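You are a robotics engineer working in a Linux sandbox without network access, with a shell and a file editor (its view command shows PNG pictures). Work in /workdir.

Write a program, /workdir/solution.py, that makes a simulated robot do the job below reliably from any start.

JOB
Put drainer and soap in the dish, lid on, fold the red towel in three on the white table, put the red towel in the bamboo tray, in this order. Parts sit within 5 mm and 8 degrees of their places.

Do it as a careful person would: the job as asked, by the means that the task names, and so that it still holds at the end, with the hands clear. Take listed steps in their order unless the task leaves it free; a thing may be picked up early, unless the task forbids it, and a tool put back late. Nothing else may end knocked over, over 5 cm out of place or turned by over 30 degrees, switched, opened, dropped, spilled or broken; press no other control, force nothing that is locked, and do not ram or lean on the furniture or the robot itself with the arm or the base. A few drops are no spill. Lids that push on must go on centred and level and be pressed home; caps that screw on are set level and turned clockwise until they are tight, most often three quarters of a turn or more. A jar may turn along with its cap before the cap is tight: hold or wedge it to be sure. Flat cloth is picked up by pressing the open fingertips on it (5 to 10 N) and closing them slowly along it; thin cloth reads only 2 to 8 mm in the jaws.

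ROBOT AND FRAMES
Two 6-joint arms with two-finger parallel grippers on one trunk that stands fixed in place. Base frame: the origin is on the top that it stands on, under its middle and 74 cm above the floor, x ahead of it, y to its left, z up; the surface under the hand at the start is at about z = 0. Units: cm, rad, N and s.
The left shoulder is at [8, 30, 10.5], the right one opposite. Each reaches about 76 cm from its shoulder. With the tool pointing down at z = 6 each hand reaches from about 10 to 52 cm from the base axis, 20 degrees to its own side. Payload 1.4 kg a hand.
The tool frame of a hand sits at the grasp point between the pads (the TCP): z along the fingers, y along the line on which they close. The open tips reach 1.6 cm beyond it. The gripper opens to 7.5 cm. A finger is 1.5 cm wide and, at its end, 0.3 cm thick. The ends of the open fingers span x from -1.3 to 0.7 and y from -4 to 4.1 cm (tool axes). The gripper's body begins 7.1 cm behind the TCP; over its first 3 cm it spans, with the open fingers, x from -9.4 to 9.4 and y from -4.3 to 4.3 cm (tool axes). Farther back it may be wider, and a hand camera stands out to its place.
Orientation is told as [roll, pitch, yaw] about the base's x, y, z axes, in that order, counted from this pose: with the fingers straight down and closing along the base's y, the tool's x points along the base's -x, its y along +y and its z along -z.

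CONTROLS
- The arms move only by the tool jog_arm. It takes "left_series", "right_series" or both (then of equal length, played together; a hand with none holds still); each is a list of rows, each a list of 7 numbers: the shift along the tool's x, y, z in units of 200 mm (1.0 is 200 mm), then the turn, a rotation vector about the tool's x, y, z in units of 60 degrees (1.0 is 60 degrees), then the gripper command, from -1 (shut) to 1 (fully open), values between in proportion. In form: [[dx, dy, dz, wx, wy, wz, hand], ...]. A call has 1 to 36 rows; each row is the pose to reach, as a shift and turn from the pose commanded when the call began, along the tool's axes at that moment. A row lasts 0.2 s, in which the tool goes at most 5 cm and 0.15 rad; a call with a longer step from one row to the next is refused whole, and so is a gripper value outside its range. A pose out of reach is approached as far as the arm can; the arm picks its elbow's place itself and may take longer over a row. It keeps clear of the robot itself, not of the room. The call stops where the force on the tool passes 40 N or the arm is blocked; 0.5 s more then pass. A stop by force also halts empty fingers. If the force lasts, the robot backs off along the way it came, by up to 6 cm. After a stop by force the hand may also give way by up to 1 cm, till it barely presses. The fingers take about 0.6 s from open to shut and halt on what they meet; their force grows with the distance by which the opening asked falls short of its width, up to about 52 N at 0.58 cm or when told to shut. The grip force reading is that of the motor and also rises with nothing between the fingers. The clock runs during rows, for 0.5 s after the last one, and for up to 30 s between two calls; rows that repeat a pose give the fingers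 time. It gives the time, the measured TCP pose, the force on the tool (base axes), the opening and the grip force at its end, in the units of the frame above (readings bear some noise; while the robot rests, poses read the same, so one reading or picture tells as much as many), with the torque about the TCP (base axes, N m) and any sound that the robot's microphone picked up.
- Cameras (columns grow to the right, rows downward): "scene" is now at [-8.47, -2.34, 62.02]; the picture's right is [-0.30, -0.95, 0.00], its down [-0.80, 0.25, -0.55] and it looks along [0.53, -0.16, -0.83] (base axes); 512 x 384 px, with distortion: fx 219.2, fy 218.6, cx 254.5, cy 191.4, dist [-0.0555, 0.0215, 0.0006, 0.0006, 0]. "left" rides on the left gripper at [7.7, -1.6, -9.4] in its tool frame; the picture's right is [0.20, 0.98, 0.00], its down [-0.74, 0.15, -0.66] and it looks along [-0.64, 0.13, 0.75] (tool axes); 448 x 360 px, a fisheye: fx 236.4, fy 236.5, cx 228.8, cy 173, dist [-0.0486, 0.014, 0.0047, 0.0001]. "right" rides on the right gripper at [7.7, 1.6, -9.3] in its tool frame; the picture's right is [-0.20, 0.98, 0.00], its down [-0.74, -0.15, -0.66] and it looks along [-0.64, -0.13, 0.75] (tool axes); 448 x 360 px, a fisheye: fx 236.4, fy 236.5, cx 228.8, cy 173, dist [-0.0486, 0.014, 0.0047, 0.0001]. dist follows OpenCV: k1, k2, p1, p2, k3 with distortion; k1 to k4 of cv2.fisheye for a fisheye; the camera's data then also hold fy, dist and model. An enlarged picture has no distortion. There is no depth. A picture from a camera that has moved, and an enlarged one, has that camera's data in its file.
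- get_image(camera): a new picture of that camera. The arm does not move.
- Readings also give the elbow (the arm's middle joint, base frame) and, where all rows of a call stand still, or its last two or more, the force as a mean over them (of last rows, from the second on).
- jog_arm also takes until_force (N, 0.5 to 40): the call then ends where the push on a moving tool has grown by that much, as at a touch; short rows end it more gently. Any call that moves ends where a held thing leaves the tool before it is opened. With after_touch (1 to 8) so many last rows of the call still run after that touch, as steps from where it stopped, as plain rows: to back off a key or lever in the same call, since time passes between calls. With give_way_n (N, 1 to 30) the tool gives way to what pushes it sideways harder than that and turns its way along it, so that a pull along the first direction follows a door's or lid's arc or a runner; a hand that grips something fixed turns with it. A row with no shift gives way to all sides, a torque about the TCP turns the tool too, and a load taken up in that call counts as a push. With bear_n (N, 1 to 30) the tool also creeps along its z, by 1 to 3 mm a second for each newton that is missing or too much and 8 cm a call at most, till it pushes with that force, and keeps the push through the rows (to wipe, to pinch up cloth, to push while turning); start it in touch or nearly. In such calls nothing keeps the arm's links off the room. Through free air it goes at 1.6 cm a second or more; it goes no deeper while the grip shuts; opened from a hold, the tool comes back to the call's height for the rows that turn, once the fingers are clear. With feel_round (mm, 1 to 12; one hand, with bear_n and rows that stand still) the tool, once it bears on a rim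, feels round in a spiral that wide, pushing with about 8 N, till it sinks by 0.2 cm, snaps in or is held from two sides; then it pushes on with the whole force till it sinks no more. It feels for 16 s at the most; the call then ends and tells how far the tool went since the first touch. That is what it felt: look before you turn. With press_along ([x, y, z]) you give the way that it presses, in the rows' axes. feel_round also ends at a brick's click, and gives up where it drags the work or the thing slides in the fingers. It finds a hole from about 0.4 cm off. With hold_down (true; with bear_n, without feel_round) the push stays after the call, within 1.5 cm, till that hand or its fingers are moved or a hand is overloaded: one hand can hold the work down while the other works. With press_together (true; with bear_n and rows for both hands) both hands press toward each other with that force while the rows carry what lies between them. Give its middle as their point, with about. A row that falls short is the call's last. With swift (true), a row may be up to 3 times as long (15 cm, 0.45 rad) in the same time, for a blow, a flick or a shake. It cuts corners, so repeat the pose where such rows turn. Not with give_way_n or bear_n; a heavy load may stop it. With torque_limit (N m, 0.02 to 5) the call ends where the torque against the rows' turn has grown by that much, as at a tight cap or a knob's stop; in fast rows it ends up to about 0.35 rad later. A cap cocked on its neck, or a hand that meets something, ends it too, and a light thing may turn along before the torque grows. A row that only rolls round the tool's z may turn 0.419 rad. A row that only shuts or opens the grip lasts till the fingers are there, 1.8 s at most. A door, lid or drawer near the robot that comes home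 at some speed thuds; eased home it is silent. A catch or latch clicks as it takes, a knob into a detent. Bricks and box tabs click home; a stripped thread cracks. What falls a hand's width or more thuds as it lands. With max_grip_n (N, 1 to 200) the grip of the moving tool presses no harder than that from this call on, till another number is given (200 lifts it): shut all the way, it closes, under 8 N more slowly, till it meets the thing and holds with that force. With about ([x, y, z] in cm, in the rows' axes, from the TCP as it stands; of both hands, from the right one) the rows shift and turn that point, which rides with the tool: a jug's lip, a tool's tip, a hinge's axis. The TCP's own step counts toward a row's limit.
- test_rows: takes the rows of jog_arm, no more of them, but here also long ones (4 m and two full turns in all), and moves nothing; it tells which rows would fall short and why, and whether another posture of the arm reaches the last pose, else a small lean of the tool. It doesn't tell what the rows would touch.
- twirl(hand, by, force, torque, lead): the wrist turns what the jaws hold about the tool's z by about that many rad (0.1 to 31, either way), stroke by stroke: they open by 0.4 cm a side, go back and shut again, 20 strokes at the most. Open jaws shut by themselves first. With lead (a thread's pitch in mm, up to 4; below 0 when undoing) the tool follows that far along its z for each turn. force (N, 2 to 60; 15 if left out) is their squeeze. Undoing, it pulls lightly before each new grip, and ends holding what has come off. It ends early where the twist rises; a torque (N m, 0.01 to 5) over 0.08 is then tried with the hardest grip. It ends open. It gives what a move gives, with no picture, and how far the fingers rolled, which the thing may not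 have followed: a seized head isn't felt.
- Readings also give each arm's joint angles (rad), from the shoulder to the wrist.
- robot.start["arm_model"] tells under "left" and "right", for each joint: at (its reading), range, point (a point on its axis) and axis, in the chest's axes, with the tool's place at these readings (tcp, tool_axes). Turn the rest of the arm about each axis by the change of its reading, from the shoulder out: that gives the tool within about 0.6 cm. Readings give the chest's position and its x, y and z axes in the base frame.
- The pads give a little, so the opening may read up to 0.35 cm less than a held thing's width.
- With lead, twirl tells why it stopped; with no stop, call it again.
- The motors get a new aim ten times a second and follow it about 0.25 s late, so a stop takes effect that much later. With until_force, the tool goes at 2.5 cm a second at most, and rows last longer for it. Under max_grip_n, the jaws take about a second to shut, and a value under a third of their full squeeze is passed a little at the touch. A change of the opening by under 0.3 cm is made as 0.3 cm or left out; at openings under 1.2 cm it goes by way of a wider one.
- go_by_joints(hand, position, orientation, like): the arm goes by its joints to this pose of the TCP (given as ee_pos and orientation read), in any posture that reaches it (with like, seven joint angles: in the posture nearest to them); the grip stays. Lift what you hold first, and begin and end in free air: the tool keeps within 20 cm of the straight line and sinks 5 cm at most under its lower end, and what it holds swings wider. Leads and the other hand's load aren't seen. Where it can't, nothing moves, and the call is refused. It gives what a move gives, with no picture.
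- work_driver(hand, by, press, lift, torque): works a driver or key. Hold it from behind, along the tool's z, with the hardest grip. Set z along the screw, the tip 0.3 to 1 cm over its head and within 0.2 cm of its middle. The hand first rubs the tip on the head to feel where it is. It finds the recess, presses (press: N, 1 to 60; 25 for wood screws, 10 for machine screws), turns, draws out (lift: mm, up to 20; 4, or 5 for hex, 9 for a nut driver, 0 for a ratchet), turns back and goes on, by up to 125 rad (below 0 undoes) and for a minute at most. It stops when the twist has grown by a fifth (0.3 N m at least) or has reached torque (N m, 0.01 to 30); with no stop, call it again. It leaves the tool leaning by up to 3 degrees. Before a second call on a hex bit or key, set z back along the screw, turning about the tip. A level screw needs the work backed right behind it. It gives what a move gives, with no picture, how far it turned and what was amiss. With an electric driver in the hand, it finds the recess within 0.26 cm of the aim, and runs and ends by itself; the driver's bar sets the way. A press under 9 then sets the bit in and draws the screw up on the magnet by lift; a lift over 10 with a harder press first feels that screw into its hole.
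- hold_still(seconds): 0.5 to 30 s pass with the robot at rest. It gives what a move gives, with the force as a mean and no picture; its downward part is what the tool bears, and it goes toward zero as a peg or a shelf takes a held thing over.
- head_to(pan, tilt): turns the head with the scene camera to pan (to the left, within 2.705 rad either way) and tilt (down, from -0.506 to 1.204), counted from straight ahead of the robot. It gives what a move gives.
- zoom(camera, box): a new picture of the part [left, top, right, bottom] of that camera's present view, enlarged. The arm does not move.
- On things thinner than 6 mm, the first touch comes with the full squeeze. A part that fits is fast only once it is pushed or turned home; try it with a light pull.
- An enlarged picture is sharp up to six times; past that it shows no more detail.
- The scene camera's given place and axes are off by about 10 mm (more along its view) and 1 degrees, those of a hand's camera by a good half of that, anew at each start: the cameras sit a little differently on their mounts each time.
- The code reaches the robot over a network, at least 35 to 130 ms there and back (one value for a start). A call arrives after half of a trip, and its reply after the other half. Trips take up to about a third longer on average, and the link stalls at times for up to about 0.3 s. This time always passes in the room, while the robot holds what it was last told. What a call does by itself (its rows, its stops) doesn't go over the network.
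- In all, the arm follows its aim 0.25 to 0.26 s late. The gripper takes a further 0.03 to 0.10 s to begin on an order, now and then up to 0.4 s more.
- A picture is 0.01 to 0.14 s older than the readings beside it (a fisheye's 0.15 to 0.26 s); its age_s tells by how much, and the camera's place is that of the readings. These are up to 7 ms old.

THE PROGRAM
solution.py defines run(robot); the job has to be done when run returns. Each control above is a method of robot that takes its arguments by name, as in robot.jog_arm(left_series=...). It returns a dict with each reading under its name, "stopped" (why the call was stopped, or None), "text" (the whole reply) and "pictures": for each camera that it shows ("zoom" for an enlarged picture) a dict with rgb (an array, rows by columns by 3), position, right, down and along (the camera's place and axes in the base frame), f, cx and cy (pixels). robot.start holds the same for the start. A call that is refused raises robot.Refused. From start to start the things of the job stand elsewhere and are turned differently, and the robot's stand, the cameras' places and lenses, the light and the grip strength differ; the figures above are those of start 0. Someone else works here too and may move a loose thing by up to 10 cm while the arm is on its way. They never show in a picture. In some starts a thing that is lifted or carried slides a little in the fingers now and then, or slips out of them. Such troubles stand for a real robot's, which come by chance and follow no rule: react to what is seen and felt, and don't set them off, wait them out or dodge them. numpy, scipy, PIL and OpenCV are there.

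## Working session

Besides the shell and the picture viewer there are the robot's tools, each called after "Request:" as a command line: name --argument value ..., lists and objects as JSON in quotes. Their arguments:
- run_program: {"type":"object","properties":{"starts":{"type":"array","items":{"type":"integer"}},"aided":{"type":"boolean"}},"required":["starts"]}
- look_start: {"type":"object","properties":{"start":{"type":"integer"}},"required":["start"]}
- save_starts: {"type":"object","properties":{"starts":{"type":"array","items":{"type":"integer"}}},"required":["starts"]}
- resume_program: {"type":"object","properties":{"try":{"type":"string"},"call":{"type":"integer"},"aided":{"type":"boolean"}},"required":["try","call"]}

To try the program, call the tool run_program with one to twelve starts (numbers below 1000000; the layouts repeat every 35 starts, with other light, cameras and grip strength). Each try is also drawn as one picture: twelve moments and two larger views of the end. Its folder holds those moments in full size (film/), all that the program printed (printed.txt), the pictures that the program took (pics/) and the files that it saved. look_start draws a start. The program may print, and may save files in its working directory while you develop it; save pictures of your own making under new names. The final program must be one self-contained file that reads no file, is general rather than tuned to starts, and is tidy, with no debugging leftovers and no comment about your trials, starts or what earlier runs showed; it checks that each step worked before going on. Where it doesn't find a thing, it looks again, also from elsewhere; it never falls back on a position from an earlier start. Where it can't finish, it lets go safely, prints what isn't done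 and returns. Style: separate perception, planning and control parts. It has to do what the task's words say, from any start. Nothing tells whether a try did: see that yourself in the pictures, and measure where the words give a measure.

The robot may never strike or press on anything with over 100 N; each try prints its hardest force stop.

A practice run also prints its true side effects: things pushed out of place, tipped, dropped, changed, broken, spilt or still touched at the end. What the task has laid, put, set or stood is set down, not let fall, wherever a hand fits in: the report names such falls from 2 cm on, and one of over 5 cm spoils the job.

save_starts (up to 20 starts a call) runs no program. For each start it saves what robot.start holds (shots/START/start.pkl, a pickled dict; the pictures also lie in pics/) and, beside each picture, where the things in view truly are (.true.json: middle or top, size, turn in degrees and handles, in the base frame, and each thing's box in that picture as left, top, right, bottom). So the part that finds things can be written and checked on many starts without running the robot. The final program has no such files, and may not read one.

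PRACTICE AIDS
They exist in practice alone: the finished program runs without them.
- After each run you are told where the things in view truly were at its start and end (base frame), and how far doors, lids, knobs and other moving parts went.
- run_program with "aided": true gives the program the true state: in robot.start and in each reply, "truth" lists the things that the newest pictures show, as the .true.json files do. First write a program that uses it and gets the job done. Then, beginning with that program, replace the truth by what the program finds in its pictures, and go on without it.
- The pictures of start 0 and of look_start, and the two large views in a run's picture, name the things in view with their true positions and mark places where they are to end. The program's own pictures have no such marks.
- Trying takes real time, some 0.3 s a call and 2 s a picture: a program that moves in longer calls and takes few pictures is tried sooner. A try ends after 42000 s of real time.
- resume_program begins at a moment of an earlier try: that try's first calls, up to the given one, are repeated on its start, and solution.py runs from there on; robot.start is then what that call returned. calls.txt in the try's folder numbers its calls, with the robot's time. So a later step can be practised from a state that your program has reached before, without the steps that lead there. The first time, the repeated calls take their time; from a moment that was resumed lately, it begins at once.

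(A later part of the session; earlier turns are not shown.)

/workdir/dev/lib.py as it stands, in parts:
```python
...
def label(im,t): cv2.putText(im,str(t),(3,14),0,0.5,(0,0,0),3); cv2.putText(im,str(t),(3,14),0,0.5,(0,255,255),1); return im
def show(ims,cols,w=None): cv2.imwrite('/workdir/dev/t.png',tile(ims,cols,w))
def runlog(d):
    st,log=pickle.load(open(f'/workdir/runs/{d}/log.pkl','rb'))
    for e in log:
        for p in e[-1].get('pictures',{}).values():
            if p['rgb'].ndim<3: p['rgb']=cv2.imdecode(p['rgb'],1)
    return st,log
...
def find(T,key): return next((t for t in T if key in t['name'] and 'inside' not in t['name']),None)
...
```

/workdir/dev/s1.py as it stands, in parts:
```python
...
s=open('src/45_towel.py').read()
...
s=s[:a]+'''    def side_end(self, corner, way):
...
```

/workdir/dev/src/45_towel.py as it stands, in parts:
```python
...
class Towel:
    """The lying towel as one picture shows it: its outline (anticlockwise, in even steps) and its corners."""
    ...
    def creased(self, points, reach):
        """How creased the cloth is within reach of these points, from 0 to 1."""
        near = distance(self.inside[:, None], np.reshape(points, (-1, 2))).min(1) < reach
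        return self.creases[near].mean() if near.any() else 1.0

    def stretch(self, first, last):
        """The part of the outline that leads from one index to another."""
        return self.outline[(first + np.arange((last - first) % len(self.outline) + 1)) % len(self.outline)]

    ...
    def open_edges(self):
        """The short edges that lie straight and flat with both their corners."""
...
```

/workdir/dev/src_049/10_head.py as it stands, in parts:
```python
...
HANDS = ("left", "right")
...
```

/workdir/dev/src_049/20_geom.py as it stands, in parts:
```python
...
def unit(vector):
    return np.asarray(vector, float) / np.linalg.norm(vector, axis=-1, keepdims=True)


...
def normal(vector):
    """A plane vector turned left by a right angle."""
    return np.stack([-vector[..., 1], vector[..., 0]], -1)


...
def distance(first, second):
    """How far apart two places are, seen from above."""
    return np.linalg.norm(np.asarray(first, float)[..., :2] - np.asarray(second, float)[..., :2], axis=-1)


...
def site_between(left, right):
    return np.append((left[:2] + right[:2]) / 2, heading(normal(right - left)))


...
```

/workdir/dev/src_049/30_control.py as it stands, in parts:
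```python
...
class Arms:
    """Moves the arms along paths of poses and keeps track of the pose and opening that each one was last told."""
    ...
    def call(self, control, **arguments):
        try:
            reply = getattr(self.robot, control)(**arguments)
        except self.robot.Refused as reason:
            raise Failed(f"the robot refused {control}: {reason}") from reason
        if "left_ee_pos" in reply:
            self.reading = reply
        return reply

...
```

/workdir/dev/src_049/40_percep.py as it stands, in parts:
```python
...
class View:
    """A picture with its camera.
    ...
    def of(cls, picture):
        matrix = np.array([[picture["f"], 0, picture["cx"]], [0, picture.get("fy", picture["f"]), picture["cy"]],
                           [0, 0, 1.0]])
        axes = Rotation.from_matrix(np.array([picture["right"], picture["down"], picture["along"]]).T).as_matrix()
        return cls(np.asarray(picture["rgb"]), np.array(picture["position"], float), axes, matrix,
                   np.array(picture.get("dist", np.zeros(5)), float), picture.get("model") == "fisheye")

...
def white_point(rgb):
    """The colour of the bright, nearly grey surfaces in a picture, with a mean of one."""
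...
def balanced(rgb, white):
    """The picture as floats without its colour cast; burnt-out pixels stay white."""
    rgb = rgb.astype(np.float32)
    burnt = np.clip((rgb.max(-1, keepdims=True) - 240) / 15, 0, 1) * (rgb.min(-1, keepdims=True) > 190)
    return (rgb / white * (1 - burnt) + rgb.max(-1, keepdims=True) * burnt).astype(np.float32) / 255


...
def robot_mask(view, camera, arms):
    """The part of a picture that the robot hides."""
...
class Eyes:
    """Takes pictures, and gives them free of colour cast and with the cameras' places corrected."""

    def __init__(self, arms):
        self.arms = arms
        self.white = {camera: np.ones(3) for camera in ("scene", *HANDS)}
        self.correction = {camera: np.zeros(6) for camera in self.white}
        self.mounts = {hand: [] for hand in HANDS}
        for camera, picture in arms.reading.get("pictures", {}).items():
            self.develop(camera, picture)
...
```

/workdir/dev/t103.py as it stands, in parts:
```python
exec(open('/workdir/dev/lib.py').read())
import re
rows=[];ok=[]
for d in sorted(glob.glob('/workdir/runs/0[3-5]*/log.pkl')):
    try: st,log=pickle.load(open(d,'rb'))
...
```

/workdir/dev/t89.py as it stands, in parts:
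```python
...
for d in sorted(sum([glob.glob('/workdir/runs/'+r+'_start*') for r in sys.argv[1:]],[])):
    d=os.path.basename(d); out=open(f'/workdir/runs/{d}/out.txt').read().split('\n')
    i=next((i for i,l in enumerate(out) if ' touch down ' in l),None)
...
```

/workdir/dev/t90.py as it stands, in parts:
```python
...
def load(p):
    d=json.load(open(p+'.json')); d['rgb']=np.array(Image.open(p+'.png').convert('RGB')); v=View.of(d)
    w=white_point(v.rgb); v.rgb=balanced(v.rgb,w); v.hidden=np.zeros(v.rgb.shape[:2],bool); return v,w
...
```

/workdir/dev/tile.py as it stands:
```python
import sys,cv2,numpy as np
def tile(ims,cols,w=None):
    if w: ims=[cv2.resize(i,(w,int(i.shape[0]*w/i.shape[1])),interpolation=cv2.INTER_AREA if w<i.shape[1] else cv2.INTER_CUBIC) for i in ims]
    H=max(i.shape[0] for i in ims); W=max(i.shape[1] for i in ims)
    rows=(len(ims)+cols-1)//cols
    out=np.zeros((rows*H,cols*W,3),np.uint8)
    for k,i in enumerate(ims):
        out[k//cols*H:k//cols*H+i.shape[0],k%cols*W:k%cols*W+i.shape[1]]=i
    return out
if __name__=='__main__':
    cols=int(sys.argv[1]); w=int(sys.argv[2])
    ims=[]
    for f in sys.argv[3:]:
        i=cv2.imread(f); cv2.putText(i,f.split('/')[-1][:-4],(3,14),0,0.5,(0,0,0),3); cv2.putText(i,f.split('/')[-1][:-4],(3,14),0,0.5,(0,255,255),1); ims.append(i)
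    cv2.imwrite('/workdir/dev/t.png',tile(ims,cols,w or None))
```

Request:
run_program --starts '[1030,1041,1065,1064,1110,1098,1077,1071,1076,1116,1058,1134]' --aided true

```text
start 1030: the program ran to its end; ended at 350 s after 279 calls; force stops 0; side effects: none; picture: runs/051_start1030/film.png
truly, at the start (base frame, cm): teal soap dish middle [33.1, -3.9, 0.7], turned 49.0 degrees; slatted soap drainer middle [33.8, -18.1, 0.7], turned -114.0 degrees; purple soap bar middle [19.1, 7.4, 1.0], turned 137.0 degrees; teal china lid middle [17.1, -12.9, 3.2], turned -118.0 degrees; red towel middle [41.1, 22.0, 2.0], its own corners [[55.2, 18.4, 0.8], [43.4, 28.8, 0.3], [26.9, 34.8, 4.1], [38.3, 9.1, 0.3]], 29% lying open; white table top [36.2, 25.1, 0.0], turned 46.0 degrees; bamboo tray middle [62.5, 46.9, 1.4], turned 65.0 degrees
truly, at the end (base frame, cm): teal soap dish middle [33.1, -4.0, 0.7], turned 49.0 degrees; teal china lid middle [33.3, -4.0, 3.7], turned -131.0 degrees; red towel middle [62.1, 44.0, 1.7], its own corners [[78.8, 41.2, 1.3], [53.6, 55.5, 2.8], [46.8, 45.7, 0.9], [69.8, 32.2, 0.9]], 34% lying open; white table top [36.2, 25.1, 0.0], turned 46.0 degrees; bamboo tray inside top [61.8, 46.5, 0.6], turned 62.0 degrees

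start 1041: the program ran to its end; ended at 414 s after 260 calls; force stops 0; side effects: none; picture: runs/051_start1041/film.png
truly, at the start (base frame, cm): teal soap dish middle [26.8, 7.2, 0.7], turned 145.0 degrees; slatted soap drainer middle [42.6, -14.2, 0.7], turned -50.0 degrees; purple soap bar middle [32.8, -5.0, 1.0], turned -18.0 degrees; teal china lid middle [21.4, -15.1, 3.2], turned 0.0 degrees; red towel middle [49.5, 18.4, 2.1], its own corners [[63.7, 17.4, 0.6], [49.8, 25.3, 0.3], [42.3, 27.7, 3.6], [48.5, 5.8, 0.3]], 25% lying open; white table top [41.7, 24.4, 0.0], turned 47.0 degrees; bamboo tray inside top [70.5, 52.0, 0.6], turned 40.0 degrees; bamboo tray middle [70.5, 52.0, 1.4], turned 40.0 degrees
truly, at the end (base frame, cm): teal soap dish middle [26.8, 7.2, 0.7], turned 145.0 degrees; teal china lid middle [26.9, 7.2, 3.7], turned -35.0 degrees; red towel middle [70.0, 51.9, 1.6], its own corners [[84.3, 45.6, 3.2], [64.1, 66.5, 2.5], [55.6, 58.7, 0.9], [73.0, 35.7, 0.9]], 34% lying open; white table top [41.7, 24.4, 0.0], turned 47.0 degrees; bamboo tray inside top [70.2, 52.9, 0.6], turned 42.0 degrees

start 1065: the program ran to its end; ended at 360 s after 277 calls; force stops 0; side effects: none; picture: runs/051_start1065/film.png
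truly, at the start (base frame, cm): teal soap dish middle [33.1, -3.9, 0.7], turned 49.0 degrees; slatted soap drainer middle [33.8, -18.1, 0.7], turned -114.0 degrees; purple soap bar middle [19.1, 7.4, 1.0], turned 137.0 degrees; teal china lid middle [17.1, -12.9, 3.2], turned -118.0 degrees; red towel middle [41.1, 22.0, 2.0], its own corners [[55.2, 18.4, 0.8], [43.4, 28.8, 0.3], [26.9, 34.8, 4.1], [38.3, 9.1, 0.3]], 29% lying open; white table top [36.2, 25.1, 0.0], turned 46.0 degrees; bamboo tray middle [62.5, 46.9, 1.4], turned 65.0 degrees
truly, at the end (base frame, cm): teal soap dish middle [33.0, -3.9, 0.7], turned 48.0 degrees; teal china lid middle [33.1, -3.8, 3.7], turned -133.0 degrees; red towel middle [62.9, 45.9, 1.5], its own corners [[80.3, 45.4, 2.0], [55.9, 60.2, 0.9], [45.5, 43.0, 0.9], [70.2, 38.5, 0.9]], 39% lying open; white table top [36.2, 25.1, 0.0], turned 46.0 degrees; bamboo tray inside top [61.4, 46.6, 0.6], turned 63.0 degrees

start 1064: the program ran to its end; ended at 277 s after 212 calls; force stops 0; side effects: none; picture: runs/051_start1064/film.png
truly, at the start (base frame, cm): teal soap dish middle [30.6, -2.9, 0.7], turned -41.0 degrees; slatted soap drainer middle [23.9, -24.2, 0.7], turned -176.0 degrees; purple soap bar middle [37.5, -14.3, 1.0], turned 139.0 degrees; teal china lid middle [10.6, 6.8, 3.2], turned -64.0 degrees; red towel middle [49.3, 19.3, 2.0], its own corners [[61.2, 23.9, 0.3], [48.6, 26.5, 0.3], [40.8, 25.8, 2.6], [51.7, 6.0, 0.3]], 27% lying open; white table top [41.8, 23.9, 0.0], turned 36.0 degrees; bamboo tray middle [66.5, 40.6, 1.4], turned 29.0 degrees
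truly, at the end (base frame, cm): teal soap dish middle [30.3, -3.2, 0.7], turned -41.0 degrees; teal china lid middle [30.1, -3.1, 3.7], turned -41.0 degrees; red towel middle [66.8, 37.9, 1.8], its own corners [[77.3, 27.6, 2.4], [63.9, 53.1, 2.9], [56.3, 49.1, 1.2], [65.7, 23.0, 0.9]], 35% lying open; white table top [41.8, 23.9, 0.0], turned 36.0 degrees; bamboo tray inside top [67.7, 39.3, 0.6], turned 28.0 degrees

start 1110: the program ran to its end; ended at 753 s after 439 calls; force stops 0; side effects: none; picture: runs/051_start1110/film.png
truly, at the start (base frame, cm): teal soap dish middle [40.1, -33.0, 0.7], turned -32.0 degrees; slatted soap drainer middle [50.9, -3.3, 0.7], turned -68.0 degrees; purple soap bar middle [40.4, -15.5, 1.0], turned -3.0 degrees; teal china lid middle [23.5, -23.4, 3.2], turned -118.0 degrees; red towel middle [36.5, 8.3, 1.9], its own corners [[47.4, 16.9, 0.3], [32.1, 13.7, 0.3], [26.8, 10.2, 3.6], [44.5, -2.5, 0.3]], 28% lying open; white table top [26.9, 9.5, 0.0], turned 84.0 degrees; bamboo tray inside top [39.4, 36.4, 0.6], turned 84.0 degrees; bamboo tray middle [39.4, 36.4, 1.4], turned 84.0 degrees
truly, at the end (base frame, cm): teal soap dish middle [40.4, -32.6, 0.7], turned -32.0 degrees; teal china lid middle [40.5, -32.7, 3.7], turned 148.0 degrees; red towel middle [40.6, 36.4, 1.5], its own corners [[25.2, 29.2, 0.9], [54.0, 27.5, 0.9], [56.7, 43.4, 1.2], [27.1, 46.0, 0.9]], 36% lying open; white table top [26.9, 9.5, 0.0], turned 84.0 degrees; bamboo tray inside top [39.9, 37.1, 0.6], turned 85.0 degrees; bamboo tray middle [39.9, 37.1, 1.4], turned 85.0 degrees

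start 1098: the program ran to its end; ended at 298 s after 222 calls; force stops 0; side effects: none; picture: runs/051_start1098/film.png
truly, at the start (base frame, cm): teal soap dish middle [40.8, -10.2, 0.7], turned 46.0 degrees; slatted soap drainer middle [23.8, -20.0, 0.7], turned -139.0 degrees; purple soap bar middle [31.1, -2.5, 1.0], turned 8.0 degrees; teal china lid middle [24.4, 5.7, 3.2], turned -136.0 degrees; red towel middle [41.0, 24.7, 2.0], its own corners [[53.4, 22.7, 1.7], [41.3, 29.7, 0.3], [22.2, 31.5, 0.3], [39.2, 12.3, 0.5]], 31% lying open; white table top [33.5, 28.7, 0.0], turned 54.0 degrees; bamboo tray inside top [53.1, 50.0, 0.6], turned 34.0 degrees; bamboo tray middle [53.1, 50.0, 1.4], turned 34.0 degrees
truly, at the end (base frame, cm): teal soap dish middle [40.8, -10.2, 0.7], turned 45.0 degrees; teal china lid middle [40.8, -10.4, 3.7], turned -135.0 degrees; red towel middle [52.0, 49.8, 1.7], its own corners [[66.1, 41.4, 2.6], [49.8, 65.7, 1.5], [37.4, 57.0, 0.9], [55.7, 35.8, 0.9]], 33% lying open; white table top [33.5, 28.7, 0.0], turned 54.0 degrees; bamboo tray inside top [52.6, 50.0, 0.6], turned 34.0 degrees

start 1077: the program ran to its end; ended at 293 s after 228 calls; force stops 0; side effects: none; picture: runs/051_start1077/film.png
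truly, at the start (base frame, cm): teal soap dish middle [37.1, -43.3, 0.7], turned 68.0 degrees; slatted soap drainer middle [53.7, -29.5, 0.7], turned -57.0 degrees; purple soap bar middle [50.9, -17.5, 1.0], turned 160.0 degrees; teal china lid middle [25.6, -24.8, 3.2], turned -76.0 degrees; red towel middle [37.8, 2.7, 2.0], its own corners [[46.5, 9.6, 3.8], [36.9, 10.8, 0.3], [18.3, 3.7, 0.3], [38.0, -9.8, 0.3]], 29% lying open; white table top [27.3, 1.2, 0.0], turned 83.0 degrees; bamboo tray inside top [41.6, 25.1, 0.6], turned 67.0 degrees; bamboo tray middle [41.6, 25.1, 1.4], turned 67.0 degrees
truly, at the end (base frame, cm): teal soap dish middle [37.3, -43.3, 0.7], turned 68.0 degrees; teal china lid middle [37.5, -43.3, 3.7], turned -112.0 degrees; red towel middle [42.5, 23.6, 1.7], its own corners [[59.7, 26.6, 1.0], [32.1, 36.8, 0.9], [26.9, 22.4, 0.9], [53.7, 14.6, 0.9]], 35% lying open; white table top [27.3, 1.2, 0.0], turned 83.0 degrees; bamboo tray inside top [41.9, 25.2, 0.6], turned 66.0 degrees; bamboo tray middle [41.9, 25.2, 1.4], turned 66.0 degrees

start 1071: the program ran to its end; ended at 306 s after 228 calls; force stops 0; side effects: none; picture: runs/051_start1071/film.png
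truly, at the start (base frame, cm): teal soap dish middle [19.3, -46.3, 0.7], turned 12.0 degrees; slatted soap drainer middle [49.5, -34.2, 0.7], turned 48.0 degrees; purple soap bar middle [45.0, -21.5, 1.0], turned 3.0 degrees; teal china lid middle [25.6, -28.6, 3.2], turned 146.0 degrees; red towel middle [37.4, -4.5, 2.0], its own corners [[43.8, 8.5, 0.8], [31.1, -1.1, 0.3], [27.8, -8.1, 3.0], [49.1, -10.4, 0.3]], 27% lying open; white table top [26.8, -3.4, 0.0], turned 90.0 degrees; bamboo tray inside top [39.8, 30.3, 0.6], turned 105.0 degrees; bamboo tray middle [39.8, 30.3, 1.4], turned 105.0 degrees
truly, at the end (base frame, cm): teal soap dish middle [19.4, -46.3, 0.7], turned 12.0 degrees; teal china lid middle [19.5, -46.3, 3.7], turned -168.0 degrees; red towel middle [40.3, 31.5, 1.5], its own corners [[27.9, 20.5, 3.1], [56.2, 28.9, 3.0], [51.7, 43.6, 0.9], [23.6, 34.3, 0.9]], 34% lying open; white table top [26.8, -3.4, 0.0], turned 90.0 degrees; bamboo tray inside top [39.9, 30.1, 0.6], turned 105.0 degrees; bamboo tray middle [39.9, 30.1, 1.4], turned 105.0 degrees

start 1076: the program ran to its end; ended at 318 s after 250 calls; force stops 0; side effects: none; picture: runs/051_start1076/film.png
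truly, at the start (base frame, cm): teal soap dish middle [26.8, 7.2, 0.7], turned 145.0 degrees; slatted soap drainer middle [42.6, -14.2, 0.7], turned -50.0 degrees; purple soap bar middle [32.8, -5.0, 1.0], turned -18.0 degrees; teal china lid middle [21.4, -15.1, 3.2], turned 0.0 degrees; red towel middle [49.5, 18.4, 2.1], its own corners [[63.7, 17.4, 0.6], [49.8, 25.3, 0.3], [42.3, 27.7, 3.6], [48.5, 5.8, 0.3]], 25% lying open; white table top [41.7, 24.4, 0.0], turned 47.0 degrees; bamboo tray inside top [70.5, 52.0, 0.6], turned 40.0 degrees; bamboo tray middle [70.5, 52.0, 1.4], turned 40.0 degrees
truly, at the end (base frame, cm): teal soap dish middle [26.6, 6.9, 0.7], turned 145.0 degrees; teal china lid middle [26.8, 7.0, 3.7], turned -35.0 degrees; red towel middle [70.8, 52.3, 1.6], its own corners [[85.2, 46.1, 3.2], [65.6, 68.1, 2.4], [55.7, 58.1, 0.9], [75.9, 38.1, 0.9]], 34% lying open; white table top [41.7, 24.4, 0.0], turned 47.0 degrees; bamboo tray inside top [70.5, 52.8, 0.6], turned 41.0 degrees

start 1116: the program ran to its end; ended at 287 s after 209 calls; force stops 0; side effects: none; picture: runs/051_start1116/film.png
truly, at the start (base frame, cm): teal soap dish middle [16.5, -13.5, 0.7], turned -15.0 degrees; slatted soap drainer middle [36.0, 2.1, 0.7], turned 9.0 degrees; purple soap bar middle [29.8, 14.1, 1.0], turned 44.0 degrees; teal china lid middle [8.8, 12.9, 3.2], turned -20.0 degrees; red towel middle [50.6, 12.9, 2.0], its own corners [[61.6, 3.2, 1.1], [55.4, 18.3, 0.3], [41.9, 31.0, 0.9], [42.4, 2.5, 0.3]], 30% lying open; white table top [45.2, 27.8, 0.0], turned 34.0 degrees; bamboo tray inside top [70.4, 37.1, 0.6], turned 54.0 degrees; bamboo tray middle [70.4, 37.1, 1.4], turned 54.0 degrees
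truly, at the end (base frame, cm): teal soap dish middle [16.6, -13.4, 0.7], turned -15.0 degrees; teal china lid middle [16.6, -13.6, 3.7], turned -15.0 degrees; red towel middle [70.2, 34.7, 1.6], its own corners [[87.6, 32.3, 1.2], [65.0, 51.4, 0.9], [55.8, 38.1, 0.9], [79.8, 22.6, 0.9]], 37% lying open; white table top [45.2, 27.8, 0.0], turned 34.0 degrees; bamboo tray inside top [70.2, 36.2, 0.6], turned 53.0 degrees

start 1058: the program ran to its end; ended at 328 s after 254 calls; force stops 0; side effects: none; picture: runs/051_start1058/film.png
truly, at the start (base frame, cm): teal soap dish middle [40.0, -35.6, 0.7], turned -63.0 degrees; slatted soap drainer middle [49.4, -17.3, 0.7], turned -95.0 degrees; purple soap bar middle [54.0, 3.2, 1.0], turned 107.0 degrees; teal china lid middle [19.5, -17.6, 3.2], turned 128.0 degrees; red towel middle [39.3, -0.1, 1.9], its own corners [[50.4, 9.5, 0.9], [34.7, 5.7, 0.3], [20.3, -6.9, 0.3], [48.5, -10.8, 0.3]], 33% lying open; white table top [29.0, 10.5, 0.0], turned 88.0 degrees; bamboo tray inside top [37.2, 37.8, 0.6], turned 90.0 degrees; bamboo tray middle [37.2, 37.8, 1.4], turned 90.0 degrees
truly, at the end (base frame, cm): teal soap dish middle [40.5, -35.3, 0.7], turned -63.0 degrees; teal china lid middle [40.6, -35.4, 3.7], turned 117.0 degrees; red towel middle [38.1, 37.6, 1.9], its own corners [[52.7, 43.0, 2.0], [24.3, 42.2, 2.2], [25.9, 29.4, 0.9], [52.4, 32.4, 0.9]], 31% lying open; white table top [29.0, 10.5, 0.0], turned 88.0 degrees; bamboo tray inside top [37.1, 38.0, 0.6], turned 89.0 degrees

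start 1134: the program ran to its end; ended at 329 s after 243 calls; force stops 0; side effects: none; picture: runs/051_start1134/film.png
truly, at the start (base frame, cm): teal soap dish middle [30.6, -2.9, 0.7], turned -41.0 degrees; slatted soap drainer middle [23.9, -24.2, 0.7], turned -176.0 degrees; purple soap bar middle [37.5, -14.3, 1.0], turned 139.0 degrees; teal china lid middle [10.6, 6.8, 3.2], turned -64.0 degrees; red towel middle [49.3, 19.3, 2.0], its own corners [[61.2, 23.9, 0.3], [48.6, 26.5, 0.3], [40.8, 25.8, 2.6], [51.7, 6.0, 0.3]], 27% lying open; white table top [41.8, 23.9, 0.0], turned 36.0 degrees; bamboo tray middle [66.5, 40.6, 1.4], turned 29.0 degrees
truly, at the end (base frame, cm): teal soap dish middle [30.5, -3.0, 0.7], turned -39.0 degrees; teal china lid middle [30.5, -3.3, 3.7], turned -39.0 degrees; red towel middle [68.0, 39.7, 1.5], its own corners [[81.2, 30.4, 2.7], [66.3, 55.9, 2.6], [53.9, 49.1, 0.9], [68.1, 23.6, 0.9]], 35% lying open; white table top [41.8, 23.9, 0.0], turned 36.0 degrees; bamboo tray inside top [68.5, 40.3, 0.6], turned 28.0 degrees
```

```bash
cd /workdir/runs && for d in 051_*; do echo "== $d: $(awk '/ stow /{f=1} f' $d/out.txt | grep -E "SPOIL| missed|lifted|failed|coax|END|! |aimed" | awk '{ if($3=="aimed"){ if($6<0.65) printf "low(%s %s) ",$4,$6 } else if($3=="coax") printf "c%s ",$5; else if($3=="missed") printf "M%s ",$4; else if($3=="lifted") printf "%s ",$4; else {$2=""; printf "%s; ",substr($0,1,90)} }')"; done | cut -c1-700; grep -E "failed|towel \[|spread site|fold site|touch down| stow |T look|lower edge" 051_start1110/out.txt | cut -c1-150 | head -60
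cd ../dev; python3 - <<'E'
import glob,cv2,numpy as np
ims=[]
for d in sorted(glob.glob('/workdir/runs/051_*')):
    T=sorted(glob.glob(d+'/*_towel.jpg')); U=sorted(glob.glob(d+'/*_under.jpg'))
    for f in ([t for t in T if t<U[-1]][-1],T[-1]):
        im=cv2.resize(cv2.imread(f),(280,210)); cv2.putText(im,f.split('start')[1][:8],(3,14),0,0.5,(0,255,255),1); ims.append(im)
cv2.imwrite('t.png',np.vstack([np.hstack(ims[k:k+6]) for k in range(0,len(ims),6)]))
E
```

```text
== 051_start1030: 229  SPOIL left; {left:0.44,right:1.12} c1.13 {left:1.00} M[] 279  END []; 
== 051_start1041: {left:0.96,right:1.02} M[] 260  END []; 
== 051_start1058: low(right 0.46) low(right 0.49) c1.23 198  SPOIL left; {left:0.90,right:0.86} M[left] {left:0.96} M[] 254  END []; 
== 051_start1064: 169  SPOIL left; {left:0.82,right:1.00} M[] 212  END []; 
== 051_start1065: {left:0.81,right:0.95} M[] 277  END []; 
== 051_start1071: c0.99 c2.86 c0.72 {left:1.05,right:0.81} M[] 228  END []; 
== 051_start1076: low(right 0.42) low(right 0.44) 174  failed the towel is not where it was seen; low(right 0.42) low(right 0.41) 192  SPOIL left; {left:1.04,right:0.82} M[] 250  END []; 
== 051_start1077: c1.02 {left:1.15,right:0.90} M[] 228  END []; 
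== 051_start1098: low(right 0.45) low(right 0.47) c3.52 c3.20 c1.93 {left:1.01,right:1.03} M[] 222  END []; 
== 051_start1110: c1.17 c0.99 {left:0.99,right:1.14} M[] 439  END []; 
== 051_start1116: c1.07 {left:0.94,right:1.06} M[] 209  END []; 
== 051_start1134: {left:0.84,right:0.81} M[] 243  END []; 
73 68s/155 failed the soap is not where it should be
141 124s/291 towel [[36.71,7.36],0.03,28.32,19.73] 380.38 0 False
141 124s/291 T look [[47.4,16.9,0.3],[32.1,13.7,0.3],[26.8,10.2,3.6],[44.5,-2.5,0.3]] 0.28 6.10
141 124s/292 spread site [46.0,0.0,0.0] 0.13
141 124s/293 spread site [46.0,0.0,0.0] 0.13
161 171s/480 towel [[29.98,4.57],1.83,33.61,28.96] 717.91 1 False
161 171s/480 T look [[46.9,-3.5,0.3],[30.8,13.1,0.3],[24.9,13.5,2.3],[19.8,-14.4,1.1]] 0.52 4.60
161 171s/481 spread site [46.0,0.0,0.0] 0.13
161 171s/486 fold site [26.0,0.0,-0.87] 3.00
173 207s/605 lower edge [26.0,0.0,-0.87] [26.3,-4.8,-0.68] 22.79 0.00 0.00
177 218s/651 lower edge [26.0,0.0,-0.87] [33.0,-6.7,-0.94] 29.84 0.11 0.00
181 228s/698 lower edge [26.0,0.0,-0.87] [26.2,-0.8,-1.42] 38.21 0.13 0.00
185 239s/746 lower edge [26.0,0.0,-0.87] [26.9,3.6,-0.63] 26.38 0.00 0.00
185 239s/746 failed the towel's lower edge does not lie straight
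185 239s/747 spread site [46.0,0.0,0.0] 0.13
196 264s/830 towel [[24.4,-1.6],1.89,34.14,19.12] 421.53 0 False
196 264s/830 T look [[24.2,15.5,3.2],[30.5,11.1,0.3],[37.7,-14.8,0.3],[26.6,-12.0,4.7]] 0.31 6.60
196 264s/831 spread site [46.0,0.0,0.0] 0.13
196 264s/832 spread site [46.0,0.0,0.0] 0.13
196 264s/833 spread site [46.0,0.0,0.0] 0.13
196 264s/833 spread site [46.0,0.0,0.0] 0.13
212 300s/959 towel [[38.39,5.12],3.10,43.69,17.82] 471.78 0 False
212 300s/959 T look [[49.5,7.5,0.3],[47.8,-2.0,0.3],[19.6,-4.1,1.1],[30.6,0.2,0.3]] 0.35 4.80
212 300s/960 spread site [46.0,0.0,0.0] 0.13
212 300s/961 spread site [46.0,0.0,0.0] 0.13
231 344s/1157 towel [[25.1,-3.95],1.40,34.83,17.85] 401.38 0 False
231 344s/1157 T look [[23.1,13.4,0.3],[29.1,0.9,0.4],[27.5,-21.5,0.3],[23.6,-10.7,0.3]] 0.30 5.50
231 344s/1158 spread site [46.0,0.0,0.0] 0.13
231 344s/1159 spread site [46.0,0.0,0.0] 0.13
231 344s/1159 spread site [46.0,0.0,0.0] 0.13
231 344s/1164 spread site [46.0,0.0,0.0] 0.13
247 389s/1323 towel [[31.13,-1.32],0.04,30.78,23.53] 441.56 0 False
247 389s/1323 T look [[46.3,7.4,0.3],[24.5,7.4,0.3],[23.8,5.7,3.7],[38.1,-8.9,0.8]] 0.33 6.10
247 389s/1323 spread site [46.0,0.0,0.0] 0.13
247 389s/1324 spread site [46.0,0.0,0.0] 0.13
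266 430s/1448 towel [[19.63,0.61],1.60,42.14,21.81] 503.94 0 False
266 430s/1448 T look [[26.9,12.2,0.9],[28.7,19.4,0.3],[9.1,-8.6,0.3],[31.2,-18.9,0.5]] 0.37 5.70
266 430s/1448 spread site [46.0,0.0,0.0] 0.13
266 430s/1449 spread site [46.0,0.0,0.0] 0.13
266 430s/1450 spread site [46.0,0.0,0.0] 0.13
266 430s/1451 spread site [46.0,0.0,0.0] 0.13
282 465s/1564 towel [[36.25,2.98],0.22,38.38,18.47] 570.75 0 False
282 465s/1564 T look [[48.2,3.7,0.6],[54.1,0.9,2.9],[22.7,-7.4,2.1],[24.7,2.5,0.3]] 0.41 5.10
282 465s/1564 spread site [46.0,0.0,0.0] 0.13
282 465s/1565 spread site [46.0,0.0,0.0] 0.13
282 465s/1566 spread site [46.0,0.0,0.0] 0.13
282 465s/1566 spread site [46.0,0.0,0.0] 0.13
298 502s/1720 towel [[28.56,-3.08],3.05,34.94,16.81] 408.75 0 False
298 502s/1720 T look [[17.0,4.6,0.3],[31.4,2.5,3.4],[43.1,-4.1,0.5],[39.3,4.4,0.3]] 0.29 5.80
298 502s/1720 spread site [46.0,0.0,0.0] 0.13
298 502s/1721 spread site [46.0,0.0,0.0] 0.13
317 544s/1889 towel [[33.2,-0.89],0.16,35.06,27.81] 841.47 1 False
317 544s/1889 T look [[46.8,15.4,0.3],[50.3,-9.2,0.3],[25.1,-5.1,1.1],[21.0,10.5,2.4]] 0.61 4.70
317 544s/1890 spread site [46.0,0.0,0.0] 0.13
317 544s/1891 spread site [46.0,0.0,0.0] 0.13
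336 590s/2054 towel [[32.29,-0.27],0.01,32.97,31.14] 955.81 2 False
336 590s/2054 T look [[21.5,14.9,1.2],[19.1,-13.8,2.2],[48.1,-15.8,0.3],[48.0,13.8,0.3]] 0.69 2.50
336 590s/2055 spread site [46.0,0.0,0.0] 0.13
336 590s/2060 fold site [34.0,-8.0,-0.17] 2.58
358 636s/2246 lower edge [34.0,-8.0,-0.17] [34.05,-7.95,-0.13] 29.48 0.95 0.95
```

View /workdir/dev/t.png

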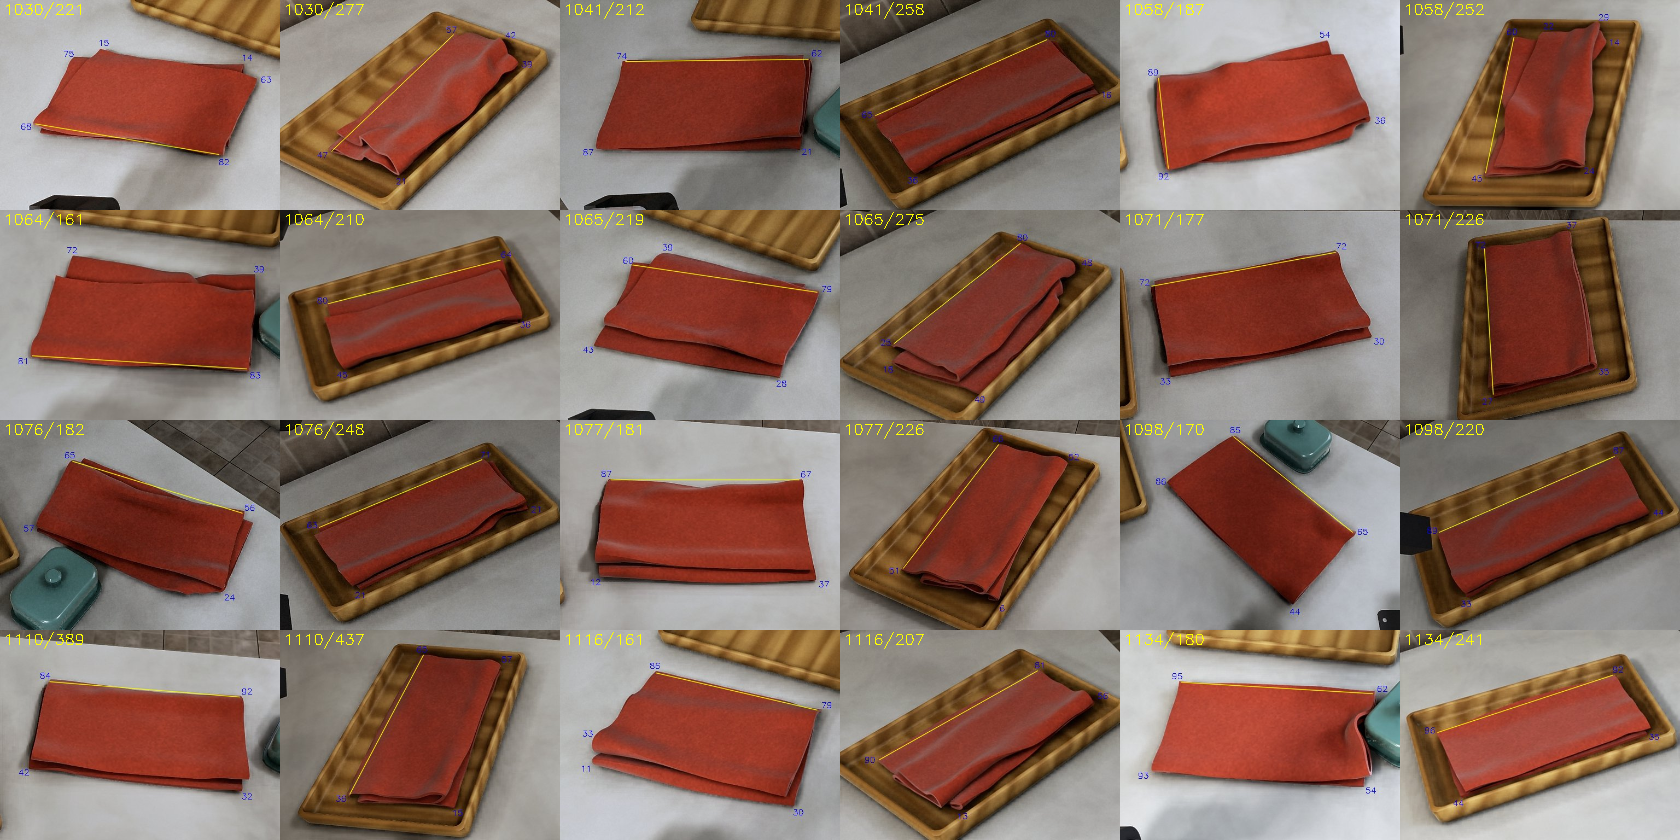

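```bash
cd /workdir/dev; grep -n "^def robot_mask" -A26 src/40_percep.py; for n in 1058 1076 1098; do awk '/ stow /{f=1} f' ../runs/051_start$n/out.txt | grep -E "aimed right|pinch right|T before" | head -5| cut -c1-130; done; sed -n '/^141 /,/^161 /p' ../runs/051_start1110/out.txt | cut -c1-140; cat > t105.py <<'E'
exec(open('/workdir/dev/lib.py').read())
import re
ims=[]
class A_:
    def __init__(s,r): s.reading=r; s.opening={h:r[h+'_width'] for h in HANDS}
    pose=Arms.pose; joints=Arms.joints; width=Arms.width
for n in (1058,1076,1098):
    st,log=runlog(f'051_start{n}'); txt=open(f'/workdir/runs/051_start{n}/out.txt').read(); txt=txt[txt.index(' stow '):]
    for c in re.findall(r'^(\d+) \S+ aimed right',txt,re.M)[:2]:
        c=int(c); r=log[c-1][-1]; rd=next(e[-1] for e in log[c-1::-1] if 'left_ee_pos' in e[-1])
        v=View.of(r['pictures']['right']); hid=robot_mask(v,'right',A_(rd)); im=np.ascontiguousarray(r['pictures']['right']['rgb'][...,::-1]); im[hid]=im[hid]*0.6+[80,0,0]
        ims.append(label(im,f'{n} {c}'))
for k in (141,161): ims.append(cv2.resize(cv2.imread(f'/workdir/runs/051_start1110/{k}_towel.jpg'),(448,360)))
show(ims,4)
E
python3 t105.py
```

```text
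230:def robot_mask(view, camera, arms):
231-    """The part of a picture that the robot hides."""
232-    if camera in HANDS:
233-        finger = FINGER + [0, arms.width(camera) / 2, 0]
234-        fingers = [view.project(placed(finger * [1, side, 1], arms.pose(camera))) for side in (-1, 1)]
235-        unlit = ndimage.binary_opening(view.rgb.max(-1) < 0.1, iterations=4)
236-        return hull_mask(view, fingers, 3) | ndimage.binary_dilation(unlit, iterations=4)
237-    groups = []
238-    for hand in HANDS:
239-        rings = []
240-        for centre, radius in list(zip(*arm_spheres(hand, arms.joints(hand), arms.width(hand))))[5:]:
241-            ray = unit(centre - view.position)
242-            if ray @ view.axes[:, 2] > 0.5:
243-                across = unit(np.cross(ray, view.axes[:, 1]))
244-                ring = direction(np.arange(0, 6.2, 0.52)) @ np.stack([across, np.cross(ray, across)])
245-                rings.append(view.project(centre + radius * ring))
246-                groups.append(np.concatenate(rings[-2:]))
247-    return hull_mask(view, groups)
248-
249-
250-class Eyes:
251-    """Takes pictures, and gives them free of colour cast and with the cameras' places corrected."""
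252-
253-    def __init__(self, arms):
254-        self.arms = arms
255-        self.white = {camera: np.ones(3) for camera in ("scene", *HANDS)}
256-        self.correction = {camera: np.zeros(6) for camera in self.white}
188 244s/645 pinch right [31.33,-17.49] 0.33 0.52
192 250s/653 aimed right [0.17,2.63] 0.46
194 251s/657 aimed right [0.14,3.14] 0.49
194 251s/657 T before [[43.1,-17.8,1.5],[38.5,10.6,1.8],[24.7,8.6,0.3],[32.1,-18.8,0.3]] 0.34 4.40
211 274s/793 T before [[43.1,-18.1,1.5],[37.8,10.2,1.4],[26.1,7.5,0.3],[32.8,-18.2,2.6]] 0.29 5.40
168 213s/658 pinch right [29.12,-12.92] 0.29 0.42
172 217s/664 aimed right [0.05,-0.02] 0.42
174 218s/666 aimed right [0.05,-0.02] 0.44
183 233s/687 pinch right [29.11,-12.93] 0.29 0.42
187 237s/693 aimed right [0.05,-0.02] 0.42
171 232s/645 pinch right [14.37,-5.93] 0.33 0.53
175 236s/651 aimed right [0.96,-0.68] 0.45
177 238s/654 aimed right [2.03,-1.47] 0.47
177 238s/654 T before [[21.6,-18.5,1.6],[42.6,0.7,0.3],[32.6,13.3,0.3],[11.2,-7.1,0.3]] 0.36 2.70
141 124s/291 towel [[36.71,7.36],0.03,28.32,19.73] 380.38 0 False
141 124s/291 T look [[47.4,16.9,0.3],[32.1,13.7,0.3],[26.8,10.2,3.6],[44.5,-2.5,0.3]] 0.28 6.10
141 124s/292 spread site [46.0,0.0,0.0] 0.13
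141 124s/293 spread site [46.0,0.0,0.0] 0.13
141 124s/296 pinch left [24.37,7.84] 0.41 0.55
142 132s/305 pinch right [42.57,-0.81] 0.13 0.23
145 137s/313 flat left [-0.03,-0.23]
145 137s/313 aimed left [-0.09,-0.08] 0.85
146 137s/314 flat right [0.57,0.87]
146 137s/314 aimed right [0.56,0.87] 0.95
147 140s/333 pressed {left:[[0.25,-0.28,0.97],[-0.20,0.50,18.40]],right:[[-0.03,-0.11,0.25],[-3.30,-2.60,10.60]]}
149 144s/361 lifted {left:0.65,right:0.37}
153 162s/462 ! jog_arm  [right hand out of reach, approached as far as the arm can: row 1 (row 1: the arm can't take that pose from this pos
158 171s/478 found tray 1.10 [39.46,36.54,0.0]
159 171s/479 found lid 0.99 [41.0,-33.03,0.0]
161 171s/480 towel [[29.98,4.57],1.83,33.61,28.96] 717.91 1 False
```

View /workdir/dev/t.png

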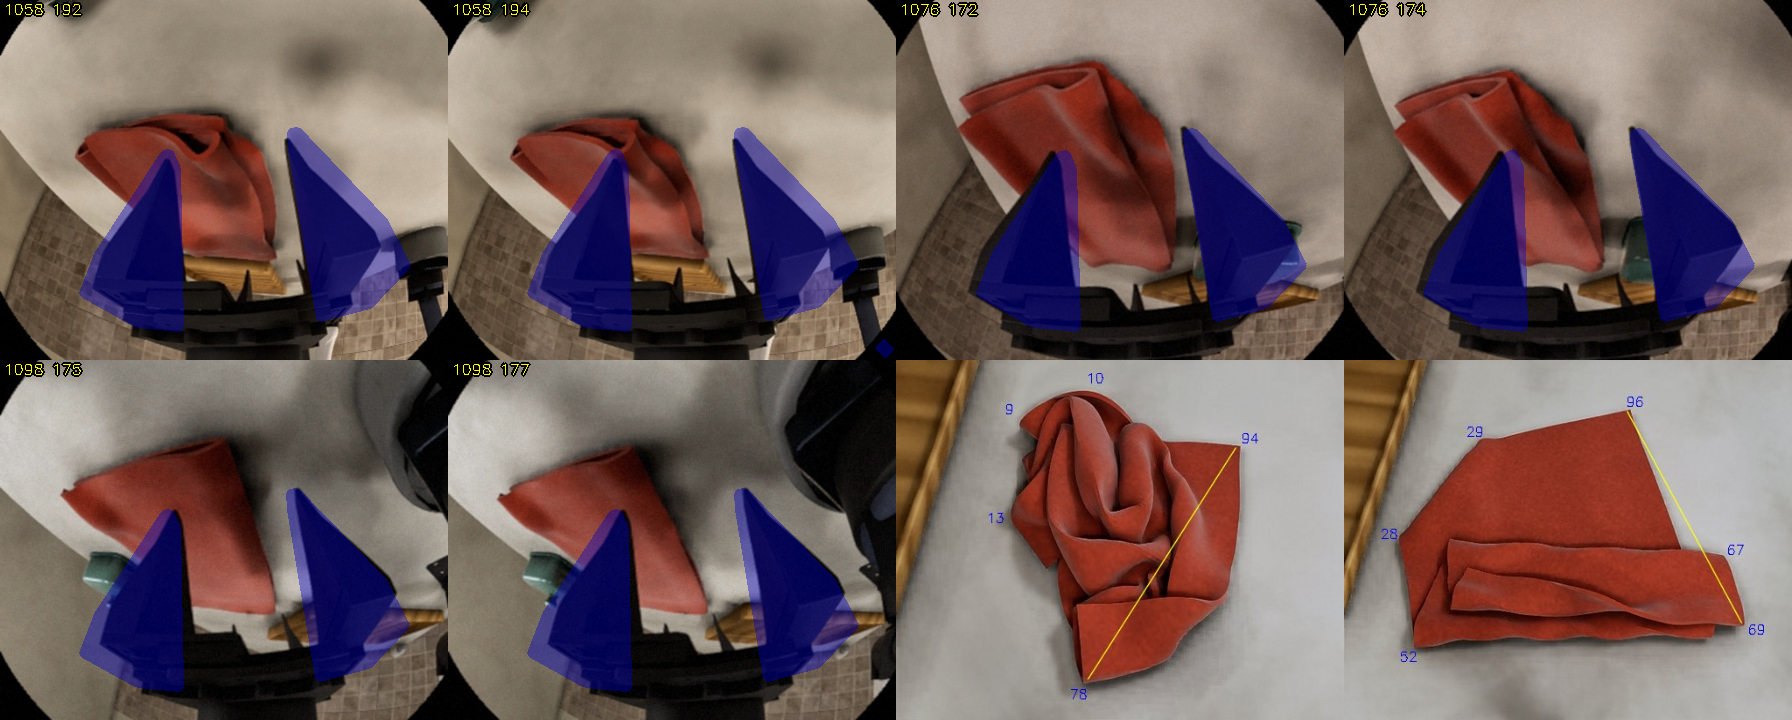

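```bash
cd /workdir/dev && cat > t106.py <<'E'
exec(open('/workdir/dev/lib.py').read())
import re
out=[]
for d in sorted(glob.glob('/workdir/runs/0[3-5]*/log.pkl')):
    d=d.split('/')[-2]
    if d<'034': continue
    txt=open(f'/workdir/runs/{d}/out.txt').read()
    hits=[(m,txt[m.end():]) for m in re.finditer(r'^(\d+) \S+ towel \[\[([-\d.]+),([-\d.]+)\].*? [1-9] (True|False)$',txt,re.M)]
    hits=[(m,rest[:rest.find(' towel [[')]) for m,rest in hits]
    hits=[(m,rest) for m,rest in hits if 'lower edge' in rest]
    if not hits: continue
    try: st,log=pickle.load(open(f'/workdir/runs/{d}/log.pkl','rb'))
    except Exception: continue
    for m,rest in hits:
        c=int(m[1]); dec=lambda p:{**p,'rgb':cv2.imdecode(p['rgb'],1)}
        w=View.of(dec(log[c-2][-1]['pictures']['scene'])); v=View.of(dec(log[c-1][-1]['pictures']['zoom'])); v.rgb=balanced(v.rgb,white_point(w.rgb))
        T=Towel(v,np.array([float(m[2]),float(m[3])]))
        for a,b in T.open_edges():
            if abs(site_between(b.tip,a.tip)[2])>1.5: continue
            e=T.stretch(a.index,b.index); off=(e-a.tip)@normal(unit(b.tip-a.tip))
            out.append((d,c,'straight' not in rest,distance(a.tip,b.tip),len(e)*T.STEP-distance(a.tip,b.tip),off.min(),off.max(),min(a.quality,b.quality),T.creased(e[::4],3.0)))
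pickle.dump(out,open('/tmp/open.pkl','wb'))
A=np.array([o[2:] for o in out]); print(len(A)); print(np.percentile(A[A[:,0]>0],[0,5,50,95,100],axis=0))
for o in out:
    if not o[2] or o[4]>1.6 or o[7]<0.72 or o[8]>0.2: print(o[:3],np.array(o[3:]))
E
python3 t106.py
```

```text
148
[[ 1.   27.54  0.64 -2.99  0.    0.63  0.1 ]
 [ 1.   27.94  0.68 -1.89  0.    0.74  0.1 ]
 [ 1.   29.14  0.86 -0.75  0.    0.91  0.13]
 [ 1.   30.51  2.25 -0.46  0.67  0.94  0.23]
 [ 1.   31.72  4.79 -0.25  1.47  0.95  0.26]]
('034_start525', 120, True) [31.72  2.28 -2.04  0.19  0.83  0.23]
('034_start527', 119, True) [27.54  1.96 -1.03  0.85  0.87  0.22]
('034_start532', 131, True) [31.38  1.62 -1.5   0.09  0.74  0.2 ]
('035_start545', 114, True) [27.6   0.9  -0.34  0.13  0.9   0.23]
('036_start556', 117, True) [30.42  2.08 -1.67  0.1   0.78  0.21]
('037_start549', 134, True) [28.75  3.75 -2.84  0.12  0.85  0.26]
('037_start560', 131, True) [30.12  1.38 -1.29  0.11  0.76  0.25]
('041_start574', 117, True) [27.59  0.91 -0.38  0.75  0.68  0.19]
('042_start445', 273, True) [28.57  1.93 -0.62  1.47  0.92  0.15]
('043_start582', 138, True) [29.76  1.74 -1.51  0.31  0.87  0.23]
('043_start584', 210, True) [27.56  0.94 -0.75  0.19  0.63  0.25]
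('043_start590', 120, True) [29.39  2.61 -2.51  0.06  0.78  0.22]
('043_start591', 161, True) [29.78  2.22 -1.59  0.23  0.71  0.24]
('044_start456', 120, True) [28.71  4.79 -2.99  0.7   0.74  0.21]
('044_start479', 164, True) [28.47  2.03 -1.94  0.    0.85  0.22]
('049_start1002', 117, True) [30.88  1.62 -1.48  0.01  0.68  0.24]
('050_start1017', 198, True) [29.59  2.41 -1.53  0.57  0.79  0.22]
('050_start1030', 135, True) [29.08  1.42 -0.38  0.88  0.65  0.2 ]
('050_start1046', 118, True) [28.06  2.94 -2.07  0.43  0.74  0.22]
('051_start1030', 177, True) [27.84  3.16 -1.9   0.85  0.91  0.21]
('051_start1041', 116, False) [29.46  1.04 -1.92  0.    0.79  0.18]
('051_start1041', 170, True) [28.45  1.55 -0.65  0.8   0.9   0.2 ]
('051_start1071', 133, True) [28.74  2.26 -2.11  0.04  0.65  0.26]
('051_start1110', 161, False) [28.27  2.73 -1.51  2.28  0.76  0.16]
('051_start1116', 118, True) [29.12  1.38 -0.7   0.36  0.76  0.24]
```

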